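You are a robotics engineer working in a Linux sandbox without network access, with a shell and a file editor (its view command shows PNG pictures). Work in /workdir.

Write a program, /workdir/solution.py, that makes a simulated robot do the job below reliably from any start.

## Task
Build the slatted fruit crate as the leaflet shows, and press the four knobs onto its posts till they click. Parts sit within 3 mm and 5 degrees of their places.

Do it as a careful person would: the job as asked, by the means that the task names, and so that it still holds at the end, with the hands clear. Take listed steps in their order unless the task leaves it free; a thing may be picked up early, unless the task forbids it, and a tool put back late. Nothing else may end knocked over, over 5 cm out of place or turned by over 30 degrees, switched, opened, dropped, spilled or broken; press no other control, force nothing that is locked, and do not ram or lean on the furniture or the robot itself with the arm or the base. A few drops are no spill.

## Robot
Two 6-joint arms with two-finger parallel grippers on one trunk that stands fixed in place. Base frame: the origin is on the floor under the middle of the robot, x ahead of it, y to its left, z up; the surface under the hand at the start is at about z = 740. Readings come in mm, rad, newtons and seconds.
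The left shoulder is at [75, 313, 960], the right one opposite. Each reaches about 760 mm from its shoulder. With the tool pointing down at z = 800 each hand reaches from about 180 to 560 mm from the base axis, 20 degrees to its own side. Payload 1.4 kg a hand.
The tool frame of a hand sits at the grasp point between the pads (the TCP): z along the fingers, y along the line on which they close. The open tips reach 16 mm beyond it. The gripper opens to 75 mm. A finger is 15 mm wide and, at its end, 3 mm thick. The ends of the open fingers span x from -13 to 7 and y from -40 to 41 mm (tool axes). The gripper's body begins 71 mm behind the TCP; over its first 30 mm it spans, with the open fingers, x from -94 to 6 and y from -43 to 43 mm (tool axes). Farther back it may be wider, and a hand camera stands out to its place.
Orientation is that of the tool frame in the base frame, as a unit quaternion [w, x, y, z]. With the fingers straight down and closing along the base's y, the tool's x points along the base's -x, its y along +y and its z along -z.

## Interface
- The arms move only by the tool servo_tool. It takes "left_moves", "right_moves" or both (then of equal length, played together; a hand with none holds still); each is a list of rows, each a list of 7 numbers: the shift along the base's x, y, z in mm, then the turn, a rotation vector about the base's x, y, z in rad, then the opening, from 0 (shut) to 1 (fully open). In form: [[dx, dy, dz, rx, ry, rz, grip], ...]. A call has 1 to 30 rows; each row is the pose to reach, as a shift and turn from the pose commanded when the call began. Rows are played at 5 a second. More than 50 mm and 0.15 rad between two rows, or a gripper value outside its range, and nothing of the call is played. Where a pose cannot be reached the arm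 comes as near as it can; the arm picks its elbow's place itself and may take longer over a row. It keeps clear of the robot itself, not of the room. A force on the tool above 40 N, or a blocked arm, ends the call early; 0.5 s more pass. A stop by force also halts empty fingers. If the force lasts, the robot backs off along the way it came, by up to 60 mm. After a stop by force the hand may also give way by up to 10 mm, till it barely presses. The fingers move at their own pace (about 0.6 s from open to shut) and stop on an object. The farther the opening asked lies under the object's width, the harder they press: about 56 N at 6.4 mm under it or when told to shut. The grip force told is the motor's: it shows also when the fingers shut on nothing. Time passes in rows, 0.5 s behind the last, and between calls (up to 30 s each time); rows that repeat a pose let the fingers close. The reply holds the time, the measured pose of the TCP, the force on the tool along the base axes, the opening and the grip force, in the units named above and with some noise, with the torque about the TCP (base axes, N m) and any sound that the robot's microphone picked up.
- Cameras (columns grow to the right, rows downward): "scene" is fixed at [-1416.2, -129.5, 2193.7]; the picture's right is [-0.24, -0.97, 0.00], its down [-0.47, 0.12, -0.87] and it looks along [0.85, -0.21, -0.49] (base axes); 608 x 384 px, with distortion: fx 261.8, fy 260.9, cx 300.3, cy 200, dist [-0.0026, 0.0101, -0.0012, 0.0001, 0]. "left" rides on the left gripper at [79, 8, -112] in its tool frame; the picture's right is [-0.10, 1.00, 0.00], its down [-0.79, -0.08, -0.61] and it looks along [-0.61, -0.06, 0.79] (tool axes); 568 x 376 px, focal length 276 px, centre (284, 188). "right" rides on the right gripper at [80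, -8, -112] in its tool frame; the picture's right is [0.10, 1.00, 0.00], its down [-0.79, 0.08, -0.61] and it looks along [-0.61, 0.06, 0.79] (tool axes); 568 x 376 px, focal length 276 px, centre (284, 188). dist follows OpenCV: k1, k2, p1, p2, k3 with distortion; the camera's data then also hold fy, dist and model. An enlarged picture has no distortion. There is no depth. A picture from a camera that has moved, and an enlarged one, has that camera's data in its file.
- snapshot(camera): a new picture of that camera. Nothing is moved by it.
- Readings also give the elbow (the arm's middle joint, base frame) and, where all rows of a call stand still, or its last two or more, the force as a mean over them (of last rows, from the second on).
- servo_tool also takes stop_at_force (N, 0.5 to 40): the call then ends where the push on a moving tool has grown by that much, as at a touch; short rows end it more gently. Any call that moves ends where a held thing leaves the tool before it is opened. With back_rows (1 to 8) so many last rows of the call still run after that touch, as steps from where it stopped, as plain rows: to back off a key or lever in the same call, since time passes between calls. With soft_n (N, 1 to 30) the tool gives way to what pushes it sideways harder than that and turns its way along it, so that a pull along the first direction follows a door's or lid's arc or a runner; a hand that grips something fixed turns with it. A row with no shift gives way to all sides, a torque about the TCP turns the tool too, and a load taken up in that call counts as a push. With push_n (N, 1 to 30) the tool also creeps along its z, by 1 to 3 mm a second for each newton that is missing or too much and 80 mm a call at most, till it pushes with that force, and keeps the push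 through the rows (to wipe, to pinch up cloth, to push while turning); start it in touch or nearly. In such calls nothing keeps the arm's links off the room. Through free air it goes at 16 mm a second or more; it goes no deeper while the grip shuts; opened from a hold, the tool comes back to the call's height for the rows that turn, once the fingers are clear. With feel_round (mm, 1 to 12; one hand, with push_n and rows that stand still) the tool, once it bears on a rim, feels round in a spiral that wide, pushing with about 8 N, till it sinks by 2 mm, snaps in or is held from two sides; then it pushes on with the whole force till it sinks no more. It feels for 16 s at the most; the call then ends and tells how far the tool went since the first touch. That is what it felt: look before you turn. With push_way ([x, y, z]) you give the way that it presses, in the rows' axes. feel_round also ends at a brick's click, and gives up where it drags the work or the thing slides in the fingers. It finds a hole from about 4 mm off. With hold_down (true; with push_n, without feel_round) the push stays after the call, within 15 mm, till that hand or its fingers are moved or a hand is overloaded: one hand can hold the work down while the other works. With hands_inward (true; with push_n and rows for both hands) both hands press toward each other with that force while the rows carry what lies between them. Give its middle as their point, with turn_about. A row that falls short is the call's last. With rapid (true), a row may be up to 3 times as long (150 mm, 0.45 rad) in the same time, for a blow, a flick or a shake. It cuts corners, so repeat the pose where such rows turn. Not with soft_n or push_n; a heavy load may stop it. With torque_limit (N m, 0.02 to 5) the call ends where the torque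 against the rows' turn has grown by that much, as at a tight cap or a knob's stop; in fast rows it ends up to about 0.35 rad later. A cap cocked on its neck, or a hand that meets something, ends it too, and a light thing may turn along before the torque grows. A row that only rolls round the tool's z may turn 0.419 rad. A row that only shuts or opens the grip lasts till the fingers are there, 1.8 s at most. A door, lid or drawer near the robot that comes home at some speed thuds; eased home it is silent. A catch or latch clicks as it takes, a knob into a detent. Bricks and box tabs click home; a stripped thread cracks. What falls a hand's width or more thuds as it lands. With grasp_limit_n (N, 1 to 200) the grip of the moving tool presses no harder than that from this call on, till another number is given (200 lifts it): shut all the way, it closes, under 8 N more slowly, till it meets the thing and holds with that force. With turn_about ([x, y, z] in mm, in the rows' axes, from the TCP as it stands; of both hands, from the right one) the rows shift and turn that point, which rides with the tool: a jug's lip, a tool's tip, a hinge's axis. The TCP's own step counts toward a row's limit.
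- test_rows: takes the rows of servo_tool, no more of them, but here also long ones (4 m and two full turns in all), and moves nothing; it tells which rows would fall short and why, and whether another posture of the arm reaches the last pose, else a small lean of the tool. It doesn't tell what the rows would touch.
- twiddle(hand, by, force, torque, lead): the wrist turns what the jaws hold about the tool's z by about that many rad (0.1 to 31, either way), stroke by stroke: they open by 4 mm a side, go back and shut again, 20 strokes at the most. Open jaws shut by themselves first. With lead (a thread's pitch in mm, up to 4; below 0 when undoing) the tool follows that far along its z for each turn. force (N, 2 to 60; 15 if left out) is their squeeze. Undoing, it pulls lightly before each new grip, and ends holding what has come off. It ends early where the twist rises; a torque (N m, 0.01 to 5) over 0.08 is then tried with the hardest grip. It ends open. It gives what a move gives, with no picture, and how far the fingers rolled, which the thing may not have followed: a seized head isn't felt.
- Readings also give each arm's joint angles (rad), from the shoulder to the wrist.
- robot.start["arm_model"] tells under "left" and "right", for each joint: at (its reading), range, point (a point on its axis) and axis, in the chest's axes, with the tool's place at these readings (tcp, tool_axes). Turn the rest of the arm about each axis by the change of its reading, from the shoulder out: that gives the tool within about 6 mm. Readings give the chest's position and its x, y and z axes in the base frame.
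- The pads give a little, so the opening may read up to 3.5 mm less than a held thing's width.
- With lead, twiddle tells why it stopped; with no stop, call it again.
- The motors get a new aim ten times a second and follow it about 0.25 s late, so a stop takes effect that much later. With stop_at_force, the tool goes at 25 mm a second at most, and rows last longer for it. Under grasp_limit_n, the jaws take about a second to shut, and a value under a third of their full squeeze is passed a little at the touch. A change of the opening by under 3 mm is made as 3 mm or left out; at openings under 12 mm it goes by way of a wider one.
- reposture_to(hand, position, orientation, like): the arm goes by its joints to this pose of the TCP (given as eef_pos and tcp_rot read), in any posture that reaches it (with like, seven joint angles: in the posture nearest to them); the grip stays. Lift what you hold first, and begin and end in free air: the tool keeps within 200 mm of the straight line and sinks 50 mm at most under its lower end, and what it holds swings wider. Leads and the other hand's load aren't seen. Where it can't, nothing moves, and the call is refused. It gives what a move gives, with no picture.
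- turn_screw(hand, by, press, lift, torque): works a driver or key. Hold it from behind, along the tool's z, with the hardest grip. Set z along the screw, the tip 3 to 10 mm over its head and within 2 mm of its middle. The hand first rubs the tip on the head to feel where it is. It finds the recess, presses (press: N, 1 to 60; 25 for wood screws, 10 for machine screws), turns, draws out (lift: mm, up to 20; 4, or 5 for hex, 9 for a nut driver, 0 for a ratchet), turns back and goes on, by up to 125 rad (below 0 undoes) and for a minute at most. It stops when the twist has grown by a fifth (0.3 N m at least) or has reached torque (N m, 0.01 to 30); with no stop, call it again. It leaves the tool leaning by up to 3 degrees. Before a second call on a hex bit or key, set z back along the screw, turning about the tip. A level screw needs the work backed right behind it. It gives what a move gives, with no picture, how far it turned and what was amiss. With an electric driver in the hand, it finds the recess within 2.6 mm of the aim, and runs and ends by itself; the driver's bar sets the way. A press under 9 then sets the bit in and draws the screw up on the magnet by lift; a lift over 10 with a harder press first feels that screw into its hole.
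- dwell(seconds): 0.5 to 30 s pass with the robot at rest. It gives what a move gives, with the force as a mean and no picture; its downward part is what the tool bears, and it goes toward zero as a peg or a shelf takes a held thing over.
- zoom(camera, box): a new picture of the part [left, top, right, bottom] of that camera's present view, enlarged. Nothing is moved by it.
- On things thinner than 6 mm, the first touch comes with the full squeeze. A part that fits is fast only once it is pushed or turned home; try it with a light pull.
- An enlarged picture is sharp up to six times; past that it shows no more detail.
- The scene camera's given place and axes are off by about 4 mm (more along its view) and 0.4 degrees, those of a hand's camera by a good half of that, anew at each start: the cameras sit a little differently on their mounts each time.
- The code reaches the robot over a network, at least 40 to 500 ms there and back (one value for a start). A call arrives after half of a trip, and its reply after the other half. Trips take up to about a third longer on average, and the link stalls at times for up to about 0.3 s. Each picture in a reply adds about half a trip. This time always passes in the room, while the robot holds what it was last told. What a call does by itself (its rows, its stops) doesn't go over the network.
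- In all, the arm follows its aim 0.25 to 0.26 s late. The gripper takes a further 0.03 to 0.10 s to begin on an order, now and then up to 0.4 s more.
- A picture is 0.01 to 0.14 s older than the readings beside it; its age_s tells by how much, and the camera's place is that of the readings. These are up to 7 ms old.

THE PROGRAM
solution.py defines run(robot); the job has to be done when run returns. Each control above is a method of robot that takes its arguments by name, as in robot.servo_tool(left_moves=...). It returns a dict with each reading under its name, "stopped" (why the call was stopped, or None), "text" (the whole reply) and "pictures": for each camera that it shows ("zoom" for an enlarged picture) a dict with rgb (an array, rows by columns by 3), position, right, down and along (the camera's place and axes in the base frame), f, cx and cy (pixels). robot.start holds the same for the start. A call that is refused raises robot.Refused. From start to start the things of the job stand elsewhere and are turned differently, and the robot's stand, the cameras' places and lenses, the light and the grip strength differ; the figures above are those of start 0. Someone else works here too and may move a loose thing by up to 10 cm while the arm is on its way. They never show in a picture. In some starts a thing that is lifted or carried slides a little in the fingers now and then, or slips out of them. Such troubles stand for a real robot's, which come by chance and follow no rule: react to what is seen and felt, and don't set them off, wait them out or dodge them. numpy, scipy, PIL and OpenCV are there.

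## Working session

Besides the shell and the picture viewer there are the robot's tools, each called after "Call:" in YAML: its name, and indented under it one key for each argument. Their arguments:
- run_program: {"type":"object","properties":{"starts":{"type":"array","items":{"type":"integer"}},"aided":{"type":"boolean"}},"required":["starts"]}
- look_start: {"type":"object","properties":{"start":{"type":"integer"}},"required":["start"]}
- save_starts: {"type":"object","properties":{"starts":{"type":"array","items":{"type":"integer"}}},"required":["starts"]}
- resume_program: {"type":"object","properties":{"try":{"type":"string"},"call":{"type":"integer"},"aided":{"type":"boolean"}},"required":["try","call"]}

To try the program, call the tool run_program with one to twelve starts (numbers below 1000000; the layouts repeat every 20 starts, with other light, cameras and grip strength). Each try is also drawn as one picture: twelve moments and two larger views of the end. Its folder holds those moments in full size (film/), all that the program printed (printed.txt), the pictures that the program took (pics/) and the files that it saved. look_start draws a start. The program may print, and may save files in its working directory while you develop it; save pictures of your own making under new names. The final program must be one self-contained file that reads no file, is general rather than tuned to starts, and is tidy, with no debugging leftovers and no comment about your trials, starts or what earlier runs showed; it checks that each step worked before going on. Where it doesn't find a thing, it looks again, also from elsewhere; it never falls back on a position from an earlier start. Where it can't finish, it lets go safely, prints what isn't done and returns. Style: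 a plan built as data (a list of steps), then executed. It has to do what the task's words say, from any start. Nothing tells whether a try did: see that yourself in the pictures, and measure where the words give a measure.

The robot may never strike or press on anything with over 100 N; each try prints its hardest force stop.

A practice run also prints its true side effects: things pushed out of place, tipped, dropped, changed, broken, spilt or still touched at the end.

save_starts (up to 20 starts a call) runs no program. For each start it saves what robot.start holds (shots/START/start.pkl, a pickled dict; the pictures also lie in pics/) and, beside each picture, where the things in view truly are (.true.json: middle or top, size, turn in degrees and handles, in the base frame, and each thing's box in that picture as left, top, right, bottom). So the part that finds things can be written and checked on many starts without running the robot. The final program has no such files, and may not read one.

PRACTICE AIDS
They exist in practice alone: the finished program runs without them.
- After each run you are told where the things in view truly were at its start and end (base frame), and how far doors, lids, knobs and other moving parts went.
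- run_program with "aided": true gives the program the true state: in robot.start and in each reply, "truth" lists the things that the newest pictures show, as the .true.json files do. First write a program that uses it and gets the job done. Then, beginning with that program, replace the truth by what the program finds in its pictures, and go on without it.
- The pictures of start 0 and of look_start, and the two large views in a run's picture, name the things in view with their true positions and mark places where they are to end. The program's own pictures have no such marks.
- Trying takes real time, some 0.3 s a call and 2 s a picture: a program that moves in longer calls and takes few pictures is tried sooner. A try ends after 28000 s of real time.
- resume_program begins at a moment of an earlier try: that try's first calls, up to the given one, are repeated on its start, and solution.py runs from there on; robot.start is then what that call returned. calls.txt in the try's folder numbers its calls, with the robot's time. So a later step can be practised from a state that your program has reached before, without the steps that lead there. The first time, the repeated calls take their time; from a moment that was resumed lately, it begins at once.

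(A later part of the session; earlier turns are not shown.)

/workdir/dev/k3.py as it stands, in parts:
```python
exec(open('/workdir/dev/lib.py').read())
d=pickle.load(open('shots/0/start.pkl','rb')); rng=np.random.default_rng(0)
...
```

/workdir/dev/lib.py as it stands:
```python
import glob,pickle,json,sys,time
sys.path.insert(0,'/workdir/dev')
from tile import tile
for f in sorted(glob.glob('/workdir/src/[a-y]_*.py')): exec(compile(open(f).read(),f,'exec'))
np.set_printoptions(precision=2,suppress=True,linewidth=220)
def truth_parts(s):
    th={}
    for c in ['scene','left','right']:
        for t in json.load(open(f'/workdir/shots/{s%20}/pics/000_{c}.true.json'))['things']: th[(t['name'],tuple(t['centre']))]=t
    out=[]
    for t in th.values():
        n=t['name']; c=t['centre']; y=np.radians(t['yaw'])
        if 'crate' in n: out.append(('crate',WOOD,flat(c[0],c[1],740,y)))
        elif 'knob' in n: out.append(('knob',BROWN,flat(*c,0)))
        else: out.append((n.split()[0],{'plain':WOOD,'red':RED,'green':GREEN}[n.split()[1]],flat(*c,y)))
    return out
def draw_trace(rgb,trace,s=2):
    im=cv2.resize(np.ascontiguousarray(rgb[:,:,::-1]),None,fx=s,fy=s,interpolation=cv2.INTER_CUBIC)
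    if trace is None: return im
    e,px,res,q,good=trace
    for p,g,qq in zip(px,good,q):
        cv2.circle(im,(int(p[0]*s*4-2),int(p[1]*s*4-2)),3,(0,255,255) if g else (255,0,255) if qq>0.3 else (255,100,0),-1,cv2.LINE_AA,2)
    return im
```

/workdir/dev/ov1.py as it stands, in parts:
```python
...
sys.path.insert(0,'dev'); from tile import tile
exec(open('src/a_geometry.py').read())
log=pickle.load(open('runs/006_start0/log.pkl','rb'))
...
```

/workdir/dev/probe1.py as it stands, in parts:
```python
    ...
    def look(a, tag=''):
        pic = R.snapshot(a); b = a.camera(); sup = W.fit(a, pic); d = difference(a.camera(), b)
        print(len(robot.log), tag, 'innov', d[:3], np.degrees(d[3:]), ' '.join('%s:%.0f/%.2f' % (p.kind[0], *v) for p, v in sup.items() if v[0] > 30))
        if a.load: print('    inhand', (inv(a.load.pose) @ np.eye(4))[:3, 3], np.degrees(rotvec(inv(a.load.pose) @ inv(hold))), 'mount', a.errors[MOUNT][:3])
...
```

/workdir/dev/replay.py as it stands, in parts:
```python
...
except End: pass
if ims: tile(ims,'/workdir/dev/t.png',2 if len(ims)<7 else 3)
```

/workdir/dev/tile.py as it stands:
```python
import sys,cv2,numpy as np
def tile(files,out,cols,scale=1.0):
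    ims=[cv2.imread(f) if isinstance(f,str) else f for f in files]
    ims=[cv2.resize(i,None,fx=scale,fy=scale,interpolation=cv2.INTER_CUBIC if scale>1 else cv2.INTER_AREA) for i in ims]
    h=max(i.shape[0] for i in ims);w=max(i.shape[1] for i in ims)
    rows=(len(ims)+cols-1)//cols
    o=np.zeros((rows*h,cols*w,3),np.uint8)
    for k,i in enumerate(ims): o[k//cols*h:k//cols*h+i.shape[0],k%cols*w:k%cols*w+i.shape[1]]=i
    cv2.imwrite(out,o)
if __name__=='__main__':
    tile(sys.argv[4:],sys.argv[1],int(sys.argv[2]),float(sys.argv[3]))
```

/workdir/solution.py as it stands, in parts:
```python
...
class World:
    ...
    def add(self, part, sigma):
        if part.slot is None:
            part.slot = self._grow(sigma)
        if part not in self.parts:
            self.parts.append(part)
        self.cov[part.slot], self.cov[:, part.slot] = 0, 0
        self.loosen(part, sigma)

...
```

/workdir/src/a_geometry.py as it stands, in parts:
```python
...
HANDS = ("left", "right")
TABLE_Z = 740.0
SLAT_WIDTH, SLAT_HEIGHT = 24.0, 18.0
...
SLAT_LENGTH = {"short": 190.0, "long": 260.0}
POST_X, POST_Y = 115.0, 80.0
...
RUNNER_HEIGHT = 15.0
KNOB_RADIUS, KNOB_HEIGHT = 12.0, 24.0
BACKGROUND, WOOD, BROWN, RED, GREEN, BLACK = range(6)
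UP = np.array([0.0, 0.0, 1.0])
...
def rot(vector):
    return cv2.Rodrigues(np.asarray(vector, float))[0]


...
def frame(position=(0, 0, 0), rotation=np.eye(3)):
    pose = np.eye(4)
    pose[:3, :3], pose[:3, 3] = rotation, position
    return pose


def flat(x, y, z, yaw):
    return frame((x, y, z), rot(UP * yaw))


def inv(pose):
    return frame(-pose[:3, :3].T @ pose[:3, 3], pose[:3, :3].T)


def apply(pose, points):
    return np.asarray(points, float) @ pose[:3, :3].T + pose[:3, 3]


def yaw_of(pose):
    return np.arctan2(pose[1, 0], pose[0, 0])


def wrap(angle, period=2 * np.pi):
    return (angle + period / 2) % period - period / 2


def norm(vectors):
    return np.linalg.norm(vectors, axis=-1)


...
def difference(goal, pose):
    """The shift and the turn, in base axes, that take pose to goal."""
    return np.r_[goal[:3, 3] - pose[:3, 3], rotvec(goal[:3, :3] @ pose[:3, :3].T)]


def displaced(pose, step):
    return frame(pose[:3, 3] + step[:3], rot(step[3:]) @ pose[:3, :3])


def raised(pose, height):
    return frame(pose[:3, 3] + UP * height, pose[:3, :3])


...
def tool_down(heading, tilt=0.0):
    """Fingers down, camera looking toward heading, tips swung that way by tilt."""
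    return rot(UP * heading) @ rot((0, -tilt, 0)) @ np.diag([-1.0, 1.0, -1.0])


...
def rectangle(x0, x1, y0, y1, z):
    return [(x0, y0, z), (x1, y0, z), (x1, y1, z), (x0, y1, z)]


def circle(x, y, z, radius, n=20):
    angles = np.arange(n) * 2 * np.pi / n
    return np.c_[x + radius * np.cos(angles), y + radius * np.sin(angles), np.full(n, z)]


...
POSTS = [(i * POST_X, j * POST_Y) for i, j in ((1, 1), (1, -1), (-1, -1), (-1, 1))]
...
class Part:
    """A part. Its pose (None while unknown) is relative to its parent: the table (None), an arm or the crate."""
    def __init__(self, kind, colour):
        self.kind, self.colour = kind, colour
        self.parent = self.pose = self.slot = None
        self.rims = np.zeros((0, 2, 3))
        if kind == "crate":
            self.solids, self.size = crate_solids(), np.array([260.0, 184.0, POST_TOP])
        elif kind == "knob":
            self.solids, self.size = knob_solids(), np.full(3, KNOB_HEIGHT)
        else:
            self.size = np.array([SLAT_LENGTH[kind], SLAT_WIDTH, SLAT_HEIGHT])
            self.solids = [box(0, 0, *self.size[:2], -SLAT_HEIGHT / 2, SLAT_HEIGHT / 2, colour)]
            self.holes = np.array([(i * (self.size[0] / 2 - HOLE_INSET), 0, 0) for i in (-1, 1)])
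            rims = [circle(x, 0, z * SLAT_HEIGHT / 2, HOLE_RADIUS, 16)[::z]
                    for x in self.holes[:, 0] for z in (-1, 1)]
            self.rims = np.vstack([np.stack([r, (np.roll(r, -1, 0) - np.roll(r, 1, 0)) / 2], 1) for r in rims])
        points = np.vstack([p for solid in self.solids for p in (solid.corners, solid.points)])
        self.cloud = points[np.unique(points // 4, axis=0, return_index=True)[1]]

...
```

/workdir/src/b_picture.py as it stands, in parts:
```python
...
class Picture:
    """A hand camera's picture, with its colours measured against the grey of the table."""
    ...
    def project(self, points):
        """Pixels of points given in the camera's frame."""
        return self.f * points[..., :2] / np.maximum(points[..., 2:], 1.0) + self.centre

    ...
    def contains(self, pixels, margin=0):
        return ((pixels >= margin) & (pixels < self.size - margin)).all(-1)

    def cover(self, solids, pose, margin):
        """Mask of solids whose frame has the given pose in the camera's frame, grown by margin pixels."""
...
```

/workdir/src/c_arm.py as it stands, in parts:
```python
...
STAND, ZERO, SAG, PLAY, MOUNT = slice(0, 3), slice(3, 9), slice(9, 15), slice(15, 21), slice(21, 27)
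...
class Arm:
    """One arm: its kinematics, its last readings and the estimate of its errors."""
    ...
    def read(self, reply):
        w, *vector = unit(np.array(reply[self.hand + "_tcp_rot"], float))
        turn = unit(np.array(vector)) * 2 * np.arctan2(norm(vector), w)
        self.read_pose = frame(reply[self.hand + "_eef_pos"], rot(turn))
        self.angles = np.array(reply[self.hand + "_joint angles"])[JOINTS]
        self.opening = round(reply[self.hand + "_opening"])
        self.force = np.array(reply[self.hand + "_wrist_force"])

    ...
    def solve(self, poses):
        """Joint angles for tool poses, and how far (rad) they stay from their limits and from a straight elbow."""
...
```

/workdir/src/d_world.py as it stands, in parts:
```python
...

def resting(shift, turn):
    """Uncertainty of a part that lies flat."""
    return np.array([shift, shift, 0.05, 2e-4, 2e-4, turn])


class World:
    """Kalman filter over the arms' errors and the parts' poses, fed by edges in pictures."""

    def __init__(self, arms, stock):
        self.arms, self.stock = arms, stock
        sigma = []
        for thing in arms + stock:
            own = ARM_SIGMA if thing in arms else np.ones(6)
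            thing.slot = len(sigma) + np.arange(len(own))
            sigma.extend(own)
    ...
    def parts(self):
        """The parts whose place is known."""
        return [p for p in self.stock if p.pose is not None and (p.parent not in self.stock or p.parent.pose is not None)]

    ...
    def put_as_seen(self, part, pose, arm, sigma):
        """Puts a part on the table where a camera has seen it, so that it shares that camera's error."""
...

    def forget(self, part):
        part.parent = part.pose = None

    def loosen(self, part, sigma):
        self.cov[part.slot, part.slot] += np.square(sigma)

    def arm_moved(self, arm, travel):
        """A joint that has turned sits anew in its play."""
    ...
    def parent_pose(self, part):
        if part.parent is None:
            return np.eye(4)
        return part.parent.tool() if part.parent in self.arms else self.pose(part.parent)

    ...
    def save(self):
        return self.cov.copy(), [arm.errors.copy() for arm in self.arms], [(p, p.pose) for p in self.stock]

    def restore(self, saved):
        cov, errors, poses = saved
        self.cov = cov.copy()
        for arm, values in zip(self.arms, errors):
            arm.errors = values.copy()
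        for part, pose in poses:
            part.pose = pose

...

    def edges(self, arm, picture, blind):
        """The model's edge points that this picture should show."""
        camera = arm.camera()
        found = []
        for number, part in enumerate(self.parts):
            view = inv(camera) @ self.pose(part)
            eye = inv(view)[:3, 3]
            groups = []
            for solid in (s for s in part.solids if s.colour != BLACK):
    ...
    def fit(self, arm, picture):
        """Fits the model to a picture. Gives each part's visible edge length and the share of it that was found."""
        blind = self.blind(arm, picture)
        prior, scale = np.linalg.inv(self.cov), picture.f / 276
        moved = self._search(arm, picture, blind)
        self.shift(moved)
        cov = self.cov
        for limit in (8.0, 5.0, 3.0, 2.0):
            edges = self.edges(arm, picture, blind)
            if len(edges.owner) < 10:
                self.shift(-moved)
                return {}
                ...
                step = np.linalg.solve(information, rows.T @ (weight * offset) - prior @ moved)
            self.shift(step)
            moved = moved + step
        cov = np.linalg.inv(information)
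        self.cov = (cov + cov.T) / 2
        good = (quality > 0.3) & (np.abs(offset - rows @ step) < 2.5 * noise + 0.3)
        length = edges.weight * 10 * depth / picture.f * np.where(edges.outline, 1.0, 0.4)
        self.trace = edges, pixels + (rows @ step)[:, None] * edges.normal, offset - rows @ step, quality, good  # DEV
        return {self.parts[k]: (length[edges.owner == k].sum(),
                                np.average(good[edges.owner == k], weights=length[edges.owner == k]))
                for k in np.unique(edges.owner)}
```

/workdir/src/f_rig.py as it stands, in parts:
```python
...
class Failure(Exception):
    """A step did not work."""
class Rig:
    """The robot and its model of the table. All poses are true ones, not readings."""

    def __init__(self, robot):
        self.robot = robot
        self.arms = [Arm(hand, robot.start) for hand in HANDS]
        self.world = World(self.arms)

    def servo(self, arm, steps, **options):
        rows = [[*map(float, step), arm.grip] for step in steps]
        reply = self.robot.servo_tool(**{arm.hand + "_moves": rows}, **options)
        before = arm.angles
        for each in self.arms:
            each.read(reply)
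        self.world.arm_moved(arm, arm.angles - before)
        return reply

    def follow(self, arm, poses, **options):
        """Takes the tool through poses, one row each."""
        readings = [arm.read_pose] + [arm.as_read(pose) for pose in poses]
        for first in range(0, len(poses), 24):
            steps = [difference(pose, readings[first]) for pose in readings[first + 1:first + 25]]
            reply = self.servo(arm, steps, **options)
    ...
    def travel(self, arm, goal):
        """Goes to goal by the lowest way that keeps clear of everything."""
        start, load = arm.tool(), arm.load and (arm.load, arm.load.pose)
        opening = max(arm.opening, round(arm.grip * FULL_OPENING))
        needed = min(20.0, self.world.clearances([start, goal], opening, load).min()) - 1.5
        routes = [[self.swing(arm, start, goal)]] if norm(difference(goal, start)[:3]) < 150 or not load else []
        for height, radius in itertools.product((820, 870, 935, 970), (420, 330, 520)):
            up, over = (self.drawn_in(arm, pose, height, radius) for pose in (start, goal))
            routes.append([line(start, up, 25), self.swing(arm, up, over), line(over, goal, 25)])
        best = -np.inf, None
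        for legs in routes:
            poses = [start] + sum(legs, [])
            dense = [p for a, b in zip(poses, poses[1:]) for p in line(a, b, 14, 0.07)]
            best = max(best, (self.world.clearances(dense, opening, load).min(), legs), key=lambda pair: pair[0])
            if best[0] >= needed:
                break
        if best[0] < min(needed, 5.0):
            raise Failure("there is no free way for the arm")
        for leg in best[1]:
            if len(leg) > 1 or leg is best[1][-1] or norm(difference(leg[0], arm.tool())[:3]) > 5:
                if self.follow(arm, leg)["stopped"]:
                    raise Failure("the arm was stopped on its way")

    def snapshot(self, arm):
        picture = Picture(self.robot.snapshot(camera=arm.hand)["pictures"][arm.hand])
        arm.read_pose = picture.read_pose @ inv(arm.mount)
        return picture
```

```bash
cd /workdir && python3 - <<'E'
p='src/a_geometry.py'; s=open(p).read()
s=s.replace('''def flat(x, y, z, yaw):
    return frame((x, y, z), rot(UP * yaw))
''','''def flat(x, y, z, yaw):
    """A level pose, or many of them."""
    x, y, z, yaw = np.broadcast_arrays(x, y, z, yaw)
    cos, sin, zero = np.cos(yaw), np.sin(yaw), np.zeros(yaw.shape)
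    rows = [cos, -sin, zero, x, sin, cos, zero, y, zero, zero, zero + 1, z, zero, zero, zero, zero + 1]
    return np.stack(rows, axis=-1).reshape(*yaw.shape, 4, 4)


def grid(*axes):
    return np.stack(np.meshgrid(*axes, indexing="ij"), axis=-1).reshape(-1, len(axes)).astype(float)
''')
s=s.replace('''    return np.asarray(points, float) @ pose[:3, :3].T + pose[:3, 3]
''','''    """Points taken through a pose, or through each of many poses."""
    shift = pose[:3, 3] if pose.ndim == 2 else pose[..., None, :3, 3]
    return np.asarray(points, float) @ np.swapaxes(pose[..., :3, :3], -1, -2) + shift
''')
s=s.replace("np.arctan2(pose[1, 0], pose[0, 0])","np.arctan2(pose[..., 1, 0], pose[..., 0, 0])")
s=s.replace("    return frame(pose[:3, 3] + UP * height, pose[:3, :3])","    return frame(UP * height) @ pose")
s=s.replace("self.parent = self.pose = self.slot = None","self.parent = self.pose = self.last_pose = self.slot = None")
open(p,'w').write(s)
p='src/d_world.py'; s=open(p).read()
s=s.replace('''    def forget(self, part):
        part.parent = part.pose = None
''','''    def forget(self, part):
        part.last_pose, part.parent, part.pose = self.pose(part), None, None

    def on(self, parent):
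        return [part for part in self.parts if part.parent is parent]
''')
a=s.index("        return {self.parts[k]: (length")
s=s[:a]+'''        support = {}
        for number in np.unique(edges.owner):
            part, own = self.parts[number], edges.owner == number
            ends = own & (np.abs(edges.point[:, 0]) > part.size[0] / 2 - 28)
            zones = [own, ends] if part.kind in SLAT_LENGTH and length[ends].sum() > 60 else [own]
            support[part] = Support(length[own].sum(), min(np.average(good[z], weights=length[z]) for z in zones))
        return support

    def fit_fingertips(self, arm, pictures):
        """Finds how the camera sits on the gripper from where the open fingertips are in its pictures."""
        light = np.minimum(np.max([p.shades[..., 2] + 2 * norm(p.shades[..., :2]) for p in pictures], axis=0), 0.1)
        tips = grid([7.0], [-39.4, 39.4], [11.0])

        def expected(errors):
            return pictures[0].project(apply(inv(displaced(arm.mount, errors)), tips))

        found = []
        for corner in expected(np.zeros(6)).astype(int) - (22, 20):
            window = light[corner[1]:corner[1] + 48, corner[0]:corner[0] + 44]
            labels = cv2.connectedComponents((window < np.percentile(window[-12:], 20) / 2).astype(np.uint8))[1]
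            finger = np.bincount(labels[-1], labels[-1] > 0).argmax()
            found.append(np.argwhere(labels == finger)[:60].mean(0)[::-1] + 0.5 + corner)
        now = expected(arm.errors[MOUNT])
        rows = np.zeros((4, len(self.cov)))
        for index, step in zip(arm.slot[MOUNT], 1e-4 * np.eye(6)):
            rows[:, index] = (expected(arm.errors[MOUNT] + step) - now).ravel() / 1e-4
        miss, spread = (found - now).ravel(), rows @ self.cov @ rows.T + 0.8 ** 2 * np.eye(4)
        if miss @ np.linalg.solve(spread, miss) > 25:
            return False
        gain = self.cov @ rows.T @ np.linalg.inv(spread)
        self.shift(gain @ miss)
        self.cov -= gain @ spread @ gain.T
        return True
'''
s=s.replace('''

def resting(''','''Support = namedtuple("Support", "length share")


def resting(''')
s=s.replace('''        if part.parent is None:
            return np.eye(4)''','''        if part.parent is None:
            return np.eye(4)''')
s=s.replace('''        blind = self.blind(arm, picture)
        prior, scale''','''        if not self.parts:
            return {}
        blind = self.blind(arm, picture)
        prior, scale''')
s=s.replace('''    def edges(self, arm, picture, blind):''','''    def explained(self, camera, picture):
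        """Mask of the parts whose place is known."""
        mask = np.zeros(picture.size[::-1], bool)
        for part in self.parts:
            mask |= picture.cover(part.solids, inv(camera) @ self.pose(part), 2)
        return mask

    def edges(self, arm, picture, blind):''')
open(p,'w').write(s)
E
cat > src/e_search.py <<'E'


# ---------------------------------------------------------------- finding parts and the table

ON_SIDE = frame(rotation=rot((np.pi / 2, 0, 0)))
Probes = namedtuple("Probes", "weight inside outside")


def upright_pairs(places, low, high):
    return np.array([[(x, y, low), (x, y, high)] for x, y, *_ in places]).reshape(-1, 2, 3)


def slat_probes(length, width, height):
    """Groups of point pairs on a level slat: both of an inside pair show it, and one of an outside pair does not."""
    half, sides, low, high = length / 2, np.array([-1, 1]), -height / 2, height / 2
    groups = [Probes(2, upright_pairs(grid(np.linspace(12 - half, half - 12, 12), sides * (width / 2 - 3.5)),
                                      low + 3, high),
                     upright_pairs(grid(np.linspace(12 - half, half - 12, 8), sides * (width / 2 + 4.5)), low, high))]
    return groups + [Probes(0.7, upright_pairs(grid([end * (half - 4)], sides * 5), low + 3, high),
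                            upright_pairs(grid([end * (half + 5)], sides * 5), low, high)) for end in sides]


def knob_probes():
    half = KNOB_HEIGHT / 2
    return [Probes(1, upright_pairs(circle(0, 0, 0, KNOB_RADIUS - 4, 8), 3 - half, half - 2),
                   upright_pairs(circle(0, 0, 0, KNOB_RADIUS + 4.5, 12), -half, half))]


def crate_probes(stack_top):
    floor = np.vstack([grid([-75, -25, 25, 75], np.linspace(-85, 85, 5)), grid([-124, 124], [-POST_Y, POST_Y])])
    around = np.vstack([grid(np.linspace(-120, 120, 7), [-99, 99]), grid([-137, 137], np.linspace(-80, 80, 5))])
    notches = grid([-104, 104], [-45, 0, 45]) if stack_top <= RUNNER_HEIGHT + 6 else []
    posts = np.vstack([upright_pairs(POSTS, z, z + 10) for z in (45, 70, 95, 120)])
    return [Probes(2, upright_pairs(floor, 15, 20), upright_pairs(around, 0, stack_top)),
            Probes(1, posts, upright_pairs(notches, 0, 21))]


class Finder:
    """Looks for parts in those areas of a picture that the model does not explain."""

    def __init__(self, world, arm, picture):
        self.world, self.picture, self.camera = world, picture, arm.camera()
        self.known, self.open = world.explained(self.camera, picture), ~world.blind(arm, picture)[0]
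        self.open[[0, -1]] = self.open[:, [0, -1]] = False
        self.free = np.where(self.known, 0.75, (1 - picture.maps.max(0)) * (picture.shades[..., 2] < 0.45))
        self.random = np.random.default_rng(0)

    def sample(self, image, poses, points):
        pixels = self.picture.project(apply(inv(self.camera) @ poses, points.reshape(-1, 3)))
        pixels = np.clip(pixels, 0, self.picture.size - 1).astype(int)
        return image[pixels[..., 1], pixels[..., 0]].reshape(len(poses), *points.shape[:-1])

    def rate(self, poses, groups, inside, outside):
        """Per pose and group of probes: how well those in view agree, and which share of them is in view."""
        agreement, in_view = [], []
        for group in groups:
            for values in (self.sample(inside, poses, group.inside).min(2),
                           self.sample(outside, poses, group.outside).max(2)):
                seen = np.isfinite(values)
                agreement.append(np.where(seen, values, 0).sum(1) / np.maximum(seen.sum(1), 1))
                in_view.append(seen.sum(1) / max(seen.shape[1], 1))
        return np.array(agreement).T, np.array(in_view).T

    def holes_show(self, part, poses):
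        """How clearly a slat's upper face shows its holes (0 to 1); nan where they are out of view."""
        light = np.where(self.open & ~self.known, self.picture.shades[..., 2], np.nan)
        holes = part.holes + (0, 0, SLAT_HEIGHT / 2)
        beside = holes - np.sign(part.holes) * 16
        return np.clip((self.sample(light, poses, beside) - self.sample(light, poses, holes)) / 0.3, 0, 1)

    def find(self, part, on_side=False):
        """Poses on the table at which the picture shows such a part, the best first."""
        size = part.size[[0, 2, 1]] if on_side else part.size
        colour, height = self.picture.maps[part.colour], size[2] / 2
        if part.kind == "crate":
            tops = [p.pose[2, 3] + p.size[2] / 2 for p in self.world.stock if p.parent is part and p.kind != "knob"]
            groups, colour, height = crate_probes(max(tops + [RUNNER_HEIGHT + 6])), self.picture.maps.max(0), 0
        else:
            groups = knob_probes() if part.kind == "knob" else slat_probes(*size)
        inside = np.where(self.open & ~self.known, colour, np.nan)
        outside = np.where(self.open, self.free, np.nan)
        weights = np.repeat([group.weight for group in groups], 2)

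        def score(places):
            poses = flat(*places[:, :2].T, TABLE_Z + height, places[:, 2])
            agreement, in_view = self.rate(poses, groups, inside, outside)
            total = ((agreement - 0.5) * in_view) @ weights
            if part.kind in SLAT_LENGTH and not on_side:
                total += 0.4 * np.nansum(self.holes_show(part, poses) - 0.5, axis=1)
            return total

        rays = self.picture.rays(np.argwhere(inside > 0.6)[:, ::-1] + 0.5) @ self.camera[:3, :3].T
        rays = rays[rays[:, 2] < -0.3]
        seeds = (self.camera[:3, 3] + rays * (TABLE_Z + 12 - self.camera[2, 3]) / rays[:, 2:])[:, :2]
        seeds = seeds[(seeds[:, 0] < 820) & (np.abs(seeds[:, 1]) < 850)]
        if len(seeds) < 25:
            return []
        seeds = np.unique(seeds // 3, axis=0) * 3 + 1.5
        count = min(6000, 10 * len(seeds))
        places = np.c_[seeds[self.random.integers(len(seeds), size=count)], self.random.uniform(0, np.pi, count)]
        places = self.jittered(places, (0.22 * size[0], 0.15 * size[1], 0))
        places = places[np.argsort(-score(places))[:150]]
        for scale in np.geomspace(1, 0.12, 12):
            trials = self.jittered(np.repeat(places, 8, axis=0), scale * np.array([size[0] / 9, 7, 0.12]))
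            trials[::8] = places
            places = trials[8 * np.arange(len(places)) + score(trials).reshape(-1, 8).argmax(1)]
        places = places[np.argsort(-score(places))]
        if part.last_pose is not None:
            places[:, 2] = yaw_of(part.last_pose) + wrap(places[:, 2] - yaw_of(part.last_pose), np.pi)

        poses = flat(*places[:, :2].T, TABLE_Z + height, places[:, 2])
        agreement, in_view = self.rate(poses, groups, inside, outside)
        good = ((agreement > 0.7) | (in_view < 0.3)).all(1) & (agreement[:, 0] > 0.8)
        good &= in_view[:, :2].min(1) > (0.8 if part.kind == "knob" else 0.5)
        if part.kind in SLAT_LENGTH:
            ends = (in_view[:, 2:].reshape(-1, 2, 2) > 0.3).all(2).sum(1)
            holes = self.holes_show(part, poses)
            good &= (ends >= (2 if part.colour == WOOD else 1)) & (np.isfinite(holes).any(1))
            good &= ~(holes > 0.5).any(1) if on_side else ~(holes < 0.5).any(1)
        found = []
        for pose in poses[good]:
            if all((np.abs(apply(inv(other), pose[:3, 3])) > size * (0.8, 0.8, -1)).sum() > 1 for other in found):
                found.append(pose)
        return [pose @ ON_SIDE if on_side else pose for pose in found]

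    def jittered(self, places, spread):
        """Places (x, y, yaw) moved at random along, across and about themselves."""
        along, across, turn = (self.random.normal(size=places.shape) * spread).T
        cos, sin = np.cos(places[:, 2]), np.sin(places[:, 2])
        return places + np.c_[along * cos - across * sin, along * sin + across * cos, turn]


def outline(part, pose, margin=0.0):
    x, y = part.size[:2] / 2 + margin
    return apply(flat(*pose[:3, 3], yaw_of(pose)), rectangle(-x, x, -y, y, 0))


class Table:
    """A map of the table top, made from pictures with their cameras' poses and blind areas."""

    CELL, CORNER, SHAPE = 4.0, np.array([80.0, -900.0]), (200, 450)

    def __init__(self, world, views):
        places = (grid(*map(np.arange, self.SHAPE)) + 0.5) * self.CELL + self.CORNER
        points = np.c_[places, np.full(len(places), TABLE_Z)]
        votes = np.zeros(len(points))
        for picture, camera, blind in views:
            at = apply(inv(camera), points)
            pixels = picture.project(at)
            index = tuple(np.clip(pixels, 0, picture.size - 1).astype(int).T[::-1])
            shown = picture.contains(pixels) & (at[:, 2] > 50) & ~(blind | world.explained(camera, picture))[index]
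            shade = cv2.blur(picture.shades, (3, 3))[index]
            grey = (norm(shade[:, :2]) < 0.13) & (shade[:, 2] > -0.85) & (shade[:, 2] < 0.4)
            votes += shown * (2 * grey - 1) / norm(at) ** 4
        top = (votes > 0).reshape(self.SHAPE).astype(np.uint8)
        self.paint(top, [outline(part, world.pose(part), 8) for part in world.on(None)], 1)
        top = cv2.morphologyEx(top, cv2.MORPH_CLOSE, np.ones((7, 7)))
        labels = cv2.connectedComponents(cv2.morphologyEx(top, cv2.MORPH_OPEN, np.ones((7, 7))))[1]
        under_parts = labels[self.cells(np.array([world.pose(part)[:3, 3] for part in world.parts]))]
        self.top = np.isin(labels, under_parts[under_parts > 0]).astype(np.uint8)

    def cells(self, points):
        index = np.clip((points[..., :2] - self.CORNER) / self.CELL, 0, np.array(self.SHAPE) - 1).astype(int)
        return index[..., 0], index[..., 1]

    def paint(self, image, outlines, value):
        for corners in outlines:
            cells = ((corners[:, :2] - self.CORNER) / self.CELL - 0.5)[:, ::-1]
            cv2.fillConvexPoly(image, (cells * 16).astype(np.int32), value, shift=4)

    def room(self, points, taken=()):
        """The points' distances from the table's edge and from the outlines that are taken."""
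        free = self.top.copy()
        self.paint(free, taken, 0)
        free[[0, -1]] = free[:, [0, -1]] = 0
        return (cv2.distanceTransform(free, cv2.DIST_L2, 5) * self.CELL - self.CELL / 2)[self.cells(points)]
E
python3 - <<'E'
p='/workdir/src/f_rig.py'; s=open(p).read()
s=s.replace('''    def __init__(self, robot):
        self.robot = robot
        self.arms = [Arm(hand, robot.start) for hand in HANDS]
        self.world = World(self.arms)
''','''    def __init__(self, robot, stock):
        self.robot = robot
        self.arms = [Arm(hand, robot.start) for hand in HANDS]
        self.world = World(self.arms, stock)
        self.out = set(self.arms)
''')
s=s.replace('''        self.world.arm_moved(arm, arm.angles - before)
        return reply
''','''        self.world.arm_moved(arm, arm.angles - before)
        if reply["stopped"] or "ound" in reply["text"]: note("stopped:", reply["stopped"], [l for l in reply["text"].splitlines() if "ound" in l])  # DEV
        if arm.load and arm.opening < 12:
            part, arm.load = arm.load, None
            self.world.forget(part)
            raise Failure(f"the {part} slipped out of the fingers")
        return reply
''')
s=s.replace('''        """Goes to goal by the lowest way that keeps clear of everything."""
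''','''        """Goes to goal by the lowest way that keeps clear of everything, with the other arm parked."""
        for other in self.out - {arm}:
            self.park(other)
        self.out.add(arm)
        self.route(arm, goal)

    def park(self, arm):
        self.route(arm, frame((230, arm.side * 400, 980), tool_down(arm.side * 0.6, 0.1)))
        self.out.discard(arm)

    def route(self, arm, goal):
''')
a=s.index("    def snapshot(")
s=s[:a]+'''    def look(self, arm):
        """Brings the model up to date with a new picture: parts that are gone are forgotten, missing ones sought."""
        world, picture = self.world, Picture(self.robot.snapshot(camera=arm.hand)["pictures"][arm.hand])
        arm.read_pose = picture.read_pose @ inv(arm.mount)
        if arm.load:
            world.loosen(arm.load, in_hand(1.0, 0.015))
        before = world.save()
        camera = arm.camera()  # DEV
        support = world.fit(arm, picture)
        if self.amiss(support):
            note("amiss", {p: np.round(support[p], 2) for p in self.amiss(support)})  # DEV
            world.restore(before)
            world.arm_moved(arm, np.ones(6))
            for part in self.amiss(support):
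                world.loosen(part, in_hand(12.0, 0.2) if part is arm.load else resting(6.0, 0.04))
            support = self.fit_or_forget(arm, picture)
        support.update(self.seek(arm, picture))
        self.support = support
        note("look", arm.hand[0], difference(arm.camera(), camera)[:3].round(1), " ".join("%s%.0f" % (p.kind[0], 100 * s.share) for p, s in support.items() if s.length > 60), level=2)  # DEV
        return picture

    def amiss(self, support, least=0.5):
        """The parts on the table or in the hand that the picture does not show where they should be."""
        result = []
        for part in support:
            family = [support[p] for p in support if part in (p, p.parent)]
            length = sum(s.length for s in family)
            if not isinstance(part.parent, Part) and length > min(1.5 * part.size[0], 250):
                if sum(s.length * s.share for s in family) < least * length:
                    result.append(part)
        return result

    def fit_or_forget(self, arm, picture, new=()):
        before = self.world.save()
        support = self.world.fit(arm, picture)
        gone = [p for p in self.amiss(support) if p.parent is None]
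        gone += [p for p in new if p not in gone and support.get(p, Support(0, 0)).share < 0.6]
        if gone:
            note("gone", {p: np.round(support.get(p, 0), 2) for p in gone})  # DEV
            self.world.restore(before)
            for part in gone:
                self.world.forget(part)
            support = self.world.fit(arm, picture)
        return support

    def seek(self, arm, picture):
        """Adds the missing parts that the picture shows."""
        world, support = self.world, {}
        for _, alike in itertools.groupby(world.stock, key=repr):
            missing = [part for part in alike if part.pose is None]
            if not missing:
                continue
            finder = Finder(world, arm, picture)
            poses = finder.find(missing[0])
            if not poses and missing[0].kind in SLAT_LENGTH and any(p.last_pose is not None for p in missing):
                poses = finder.find(missing[0], on_side=True)
            for part, pose in zip(missing, poses):
                world.put_as_seen(part, pose, arm, resting(4.0, 1e-3 if part.kind == "knob" else 0.04))
                note("found", part, pose[:3, 3].round(0), np.degrees(yaw_of(pose)).round(0), "on side" * int(pose[2, 2] < 0.5), level=2)  # DEV
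            if poses:
                support = self.fit_or_forget(arm, picture, missing[:len(poses)])
        return support
'''
open(p,'w').write(s)
p='/workdir/src/d_world.py'; s=open(p).read()
s=s.replace('''class World:''','''def in_hand(shift, turn):
    """Uncertainty of a part between the pads, which leave it free only in their plane."""
    return np.array([shift, 0.05 * shift, shift, 0.08 * turn, turn, 0.08 * turn])


class World:''')
open(p,'w').write(s)
E
cat > dev/note.py <<'E'


NOTES = []
def note(*a, level=1):
    NOTES.append((level, ' '.join(str(x) for x in a)))
    if level <= int(__import__('os').environ.get('V', 2)): print('[%d]' % CALLS[0], *a)
CALLS = [0]
E
cat > dev/det1.py <<'E'
exec(open('/workdir/dev/lib.py').read()); exec(open('/workdir/dev/note.py').read())
def stock(): return [Part(k,c) for k,c,n in (('crate',WOOD,1),('long',RED,2),('long',GREEN,2),('long',WOOD,2),('short',WOOD,6),('knob',BROWN,4)) for _ in range(n)]
run=sys.argv[1]; s=int(run.split('start')[1]); log=pickle.load(open(f'runs/{run}/log.pkl','rb'))
class RB:
    start=log[0]['start']
    def snapshot(self,camera): return {'pictures':{camera:self.pic}}
rb=RB(); R=Rig(rb,stock()); W=R.world; T=truth_parts(s); ims=[]; n=0; views=[]
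for i,e in enumerate(log[1:]):
    if e['box'] is not None or (e.get('cmd') and n>8): continue
    n+=1; CALLS[0]=i
    arm=R.arms[HANDS.index(e['h'])]
    for a in R.arms:
        old=a.angles; a.read(e['r'])
        if a is arm: W.arm_moved(a,a.angles-old)
    rb.pic=e['pic']; W.trace=None; t=time.time(); pic=R.look(arm); print('   t %.1f'%(time.time()-t),len(W.parts))
    views.append((pic,arm.camera(),W.blind(arm,pic)[0]))
    if len(ims)<8: ims.append(draw_trace(e['pic']['rgb'],W.trace,1.1))
for p in W.parts:
    c=[(norm(q[:3,3]-p.pose[:3,3]),q) for k,col,q in T if (k,col)==(p.kind,p.colour)]; d,q=min(c,key=lambda x:x[0]); print(p,(p.pose-q)[:2,3].round(0),np.degrees(wrap(yaw_of(p.pose)-yaw_of(q),np.pi)).round(1) if p.kind!='knob' else '',end='; ')
tb=Table(W,views); im=cv2.cvtColor(tb.top*200,cv2.COLOR_GRAY2BGR); tb.paint(im,[outline(p,p.pose) for p in W.parts],(0,0,255)); ims.append(cv2.resize(im[::-1,::-1],None,fx=1.38,fy=1.38))
tile(ims,'dev/t.png',3)
E
V=1 python3 dev/det1.py 007_start4 | cut -c1-900 | awk '/^   t/{printf "%s/%s ",$2,$3;next}{print}'
```

```text
[0] gone {knob: array([101.86,   0.41]), knob: array([93.21,  0.35]), knob: array([106.04,   0.47]), knob: array([100.77,   0.51])}
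2.0/1 [1] gone {knob: array([103.03,   0.43]), knob: array([108.83,   0.32]), knob: array([106.65,   0.41]), knob: array([100.34,   0.56])}
1.6/3 [2] gone {knob: array([114.84,   0.39]), knob: array([109.41,   0.48]), knob: array([95.08,  0.5 ])}
1.6/6 1.2/12 0.7/12 0.7/12 0.7/12 0.8/12 0.7/12 0.8/12 0.9/12 0.7/12 1.1/13 0.5/13 [14] gone {long green slat: array([464.57,   0.59])}
1.1/13 1.2/16 0.5/16 0.8/17 0.2/17 0.3/17 0.3/17 0.3/17 0.3/17 0.3/17 0.3/17 0.4/17 0.3/17 0.3/17 0.4/17 0.3/17 crate [6. 2.] -0.3; long red slat [8. 2.] 0.7; long red slat [7. 1.] 0.0; long green slat [8. 1.] 0.4; long green slat [9. 1.] 0.5; long plain slat [7. 2.] -0.0; long plain slat [7. 2.] 0.7; short plain slat [6. 2.] 0.6; short plain slat [6. 2.] 0.2; short plain slat [5. 3.] 0.2; short plain slat [6. 3.] 0.2; short plain slat [6. 2.] 0.3; short plain slat [4. 3.] 0.1; knob [7. 1.] ; knob [6. 2.] ; knob [5. 3.] ; knob [214. 146.] ; 
```

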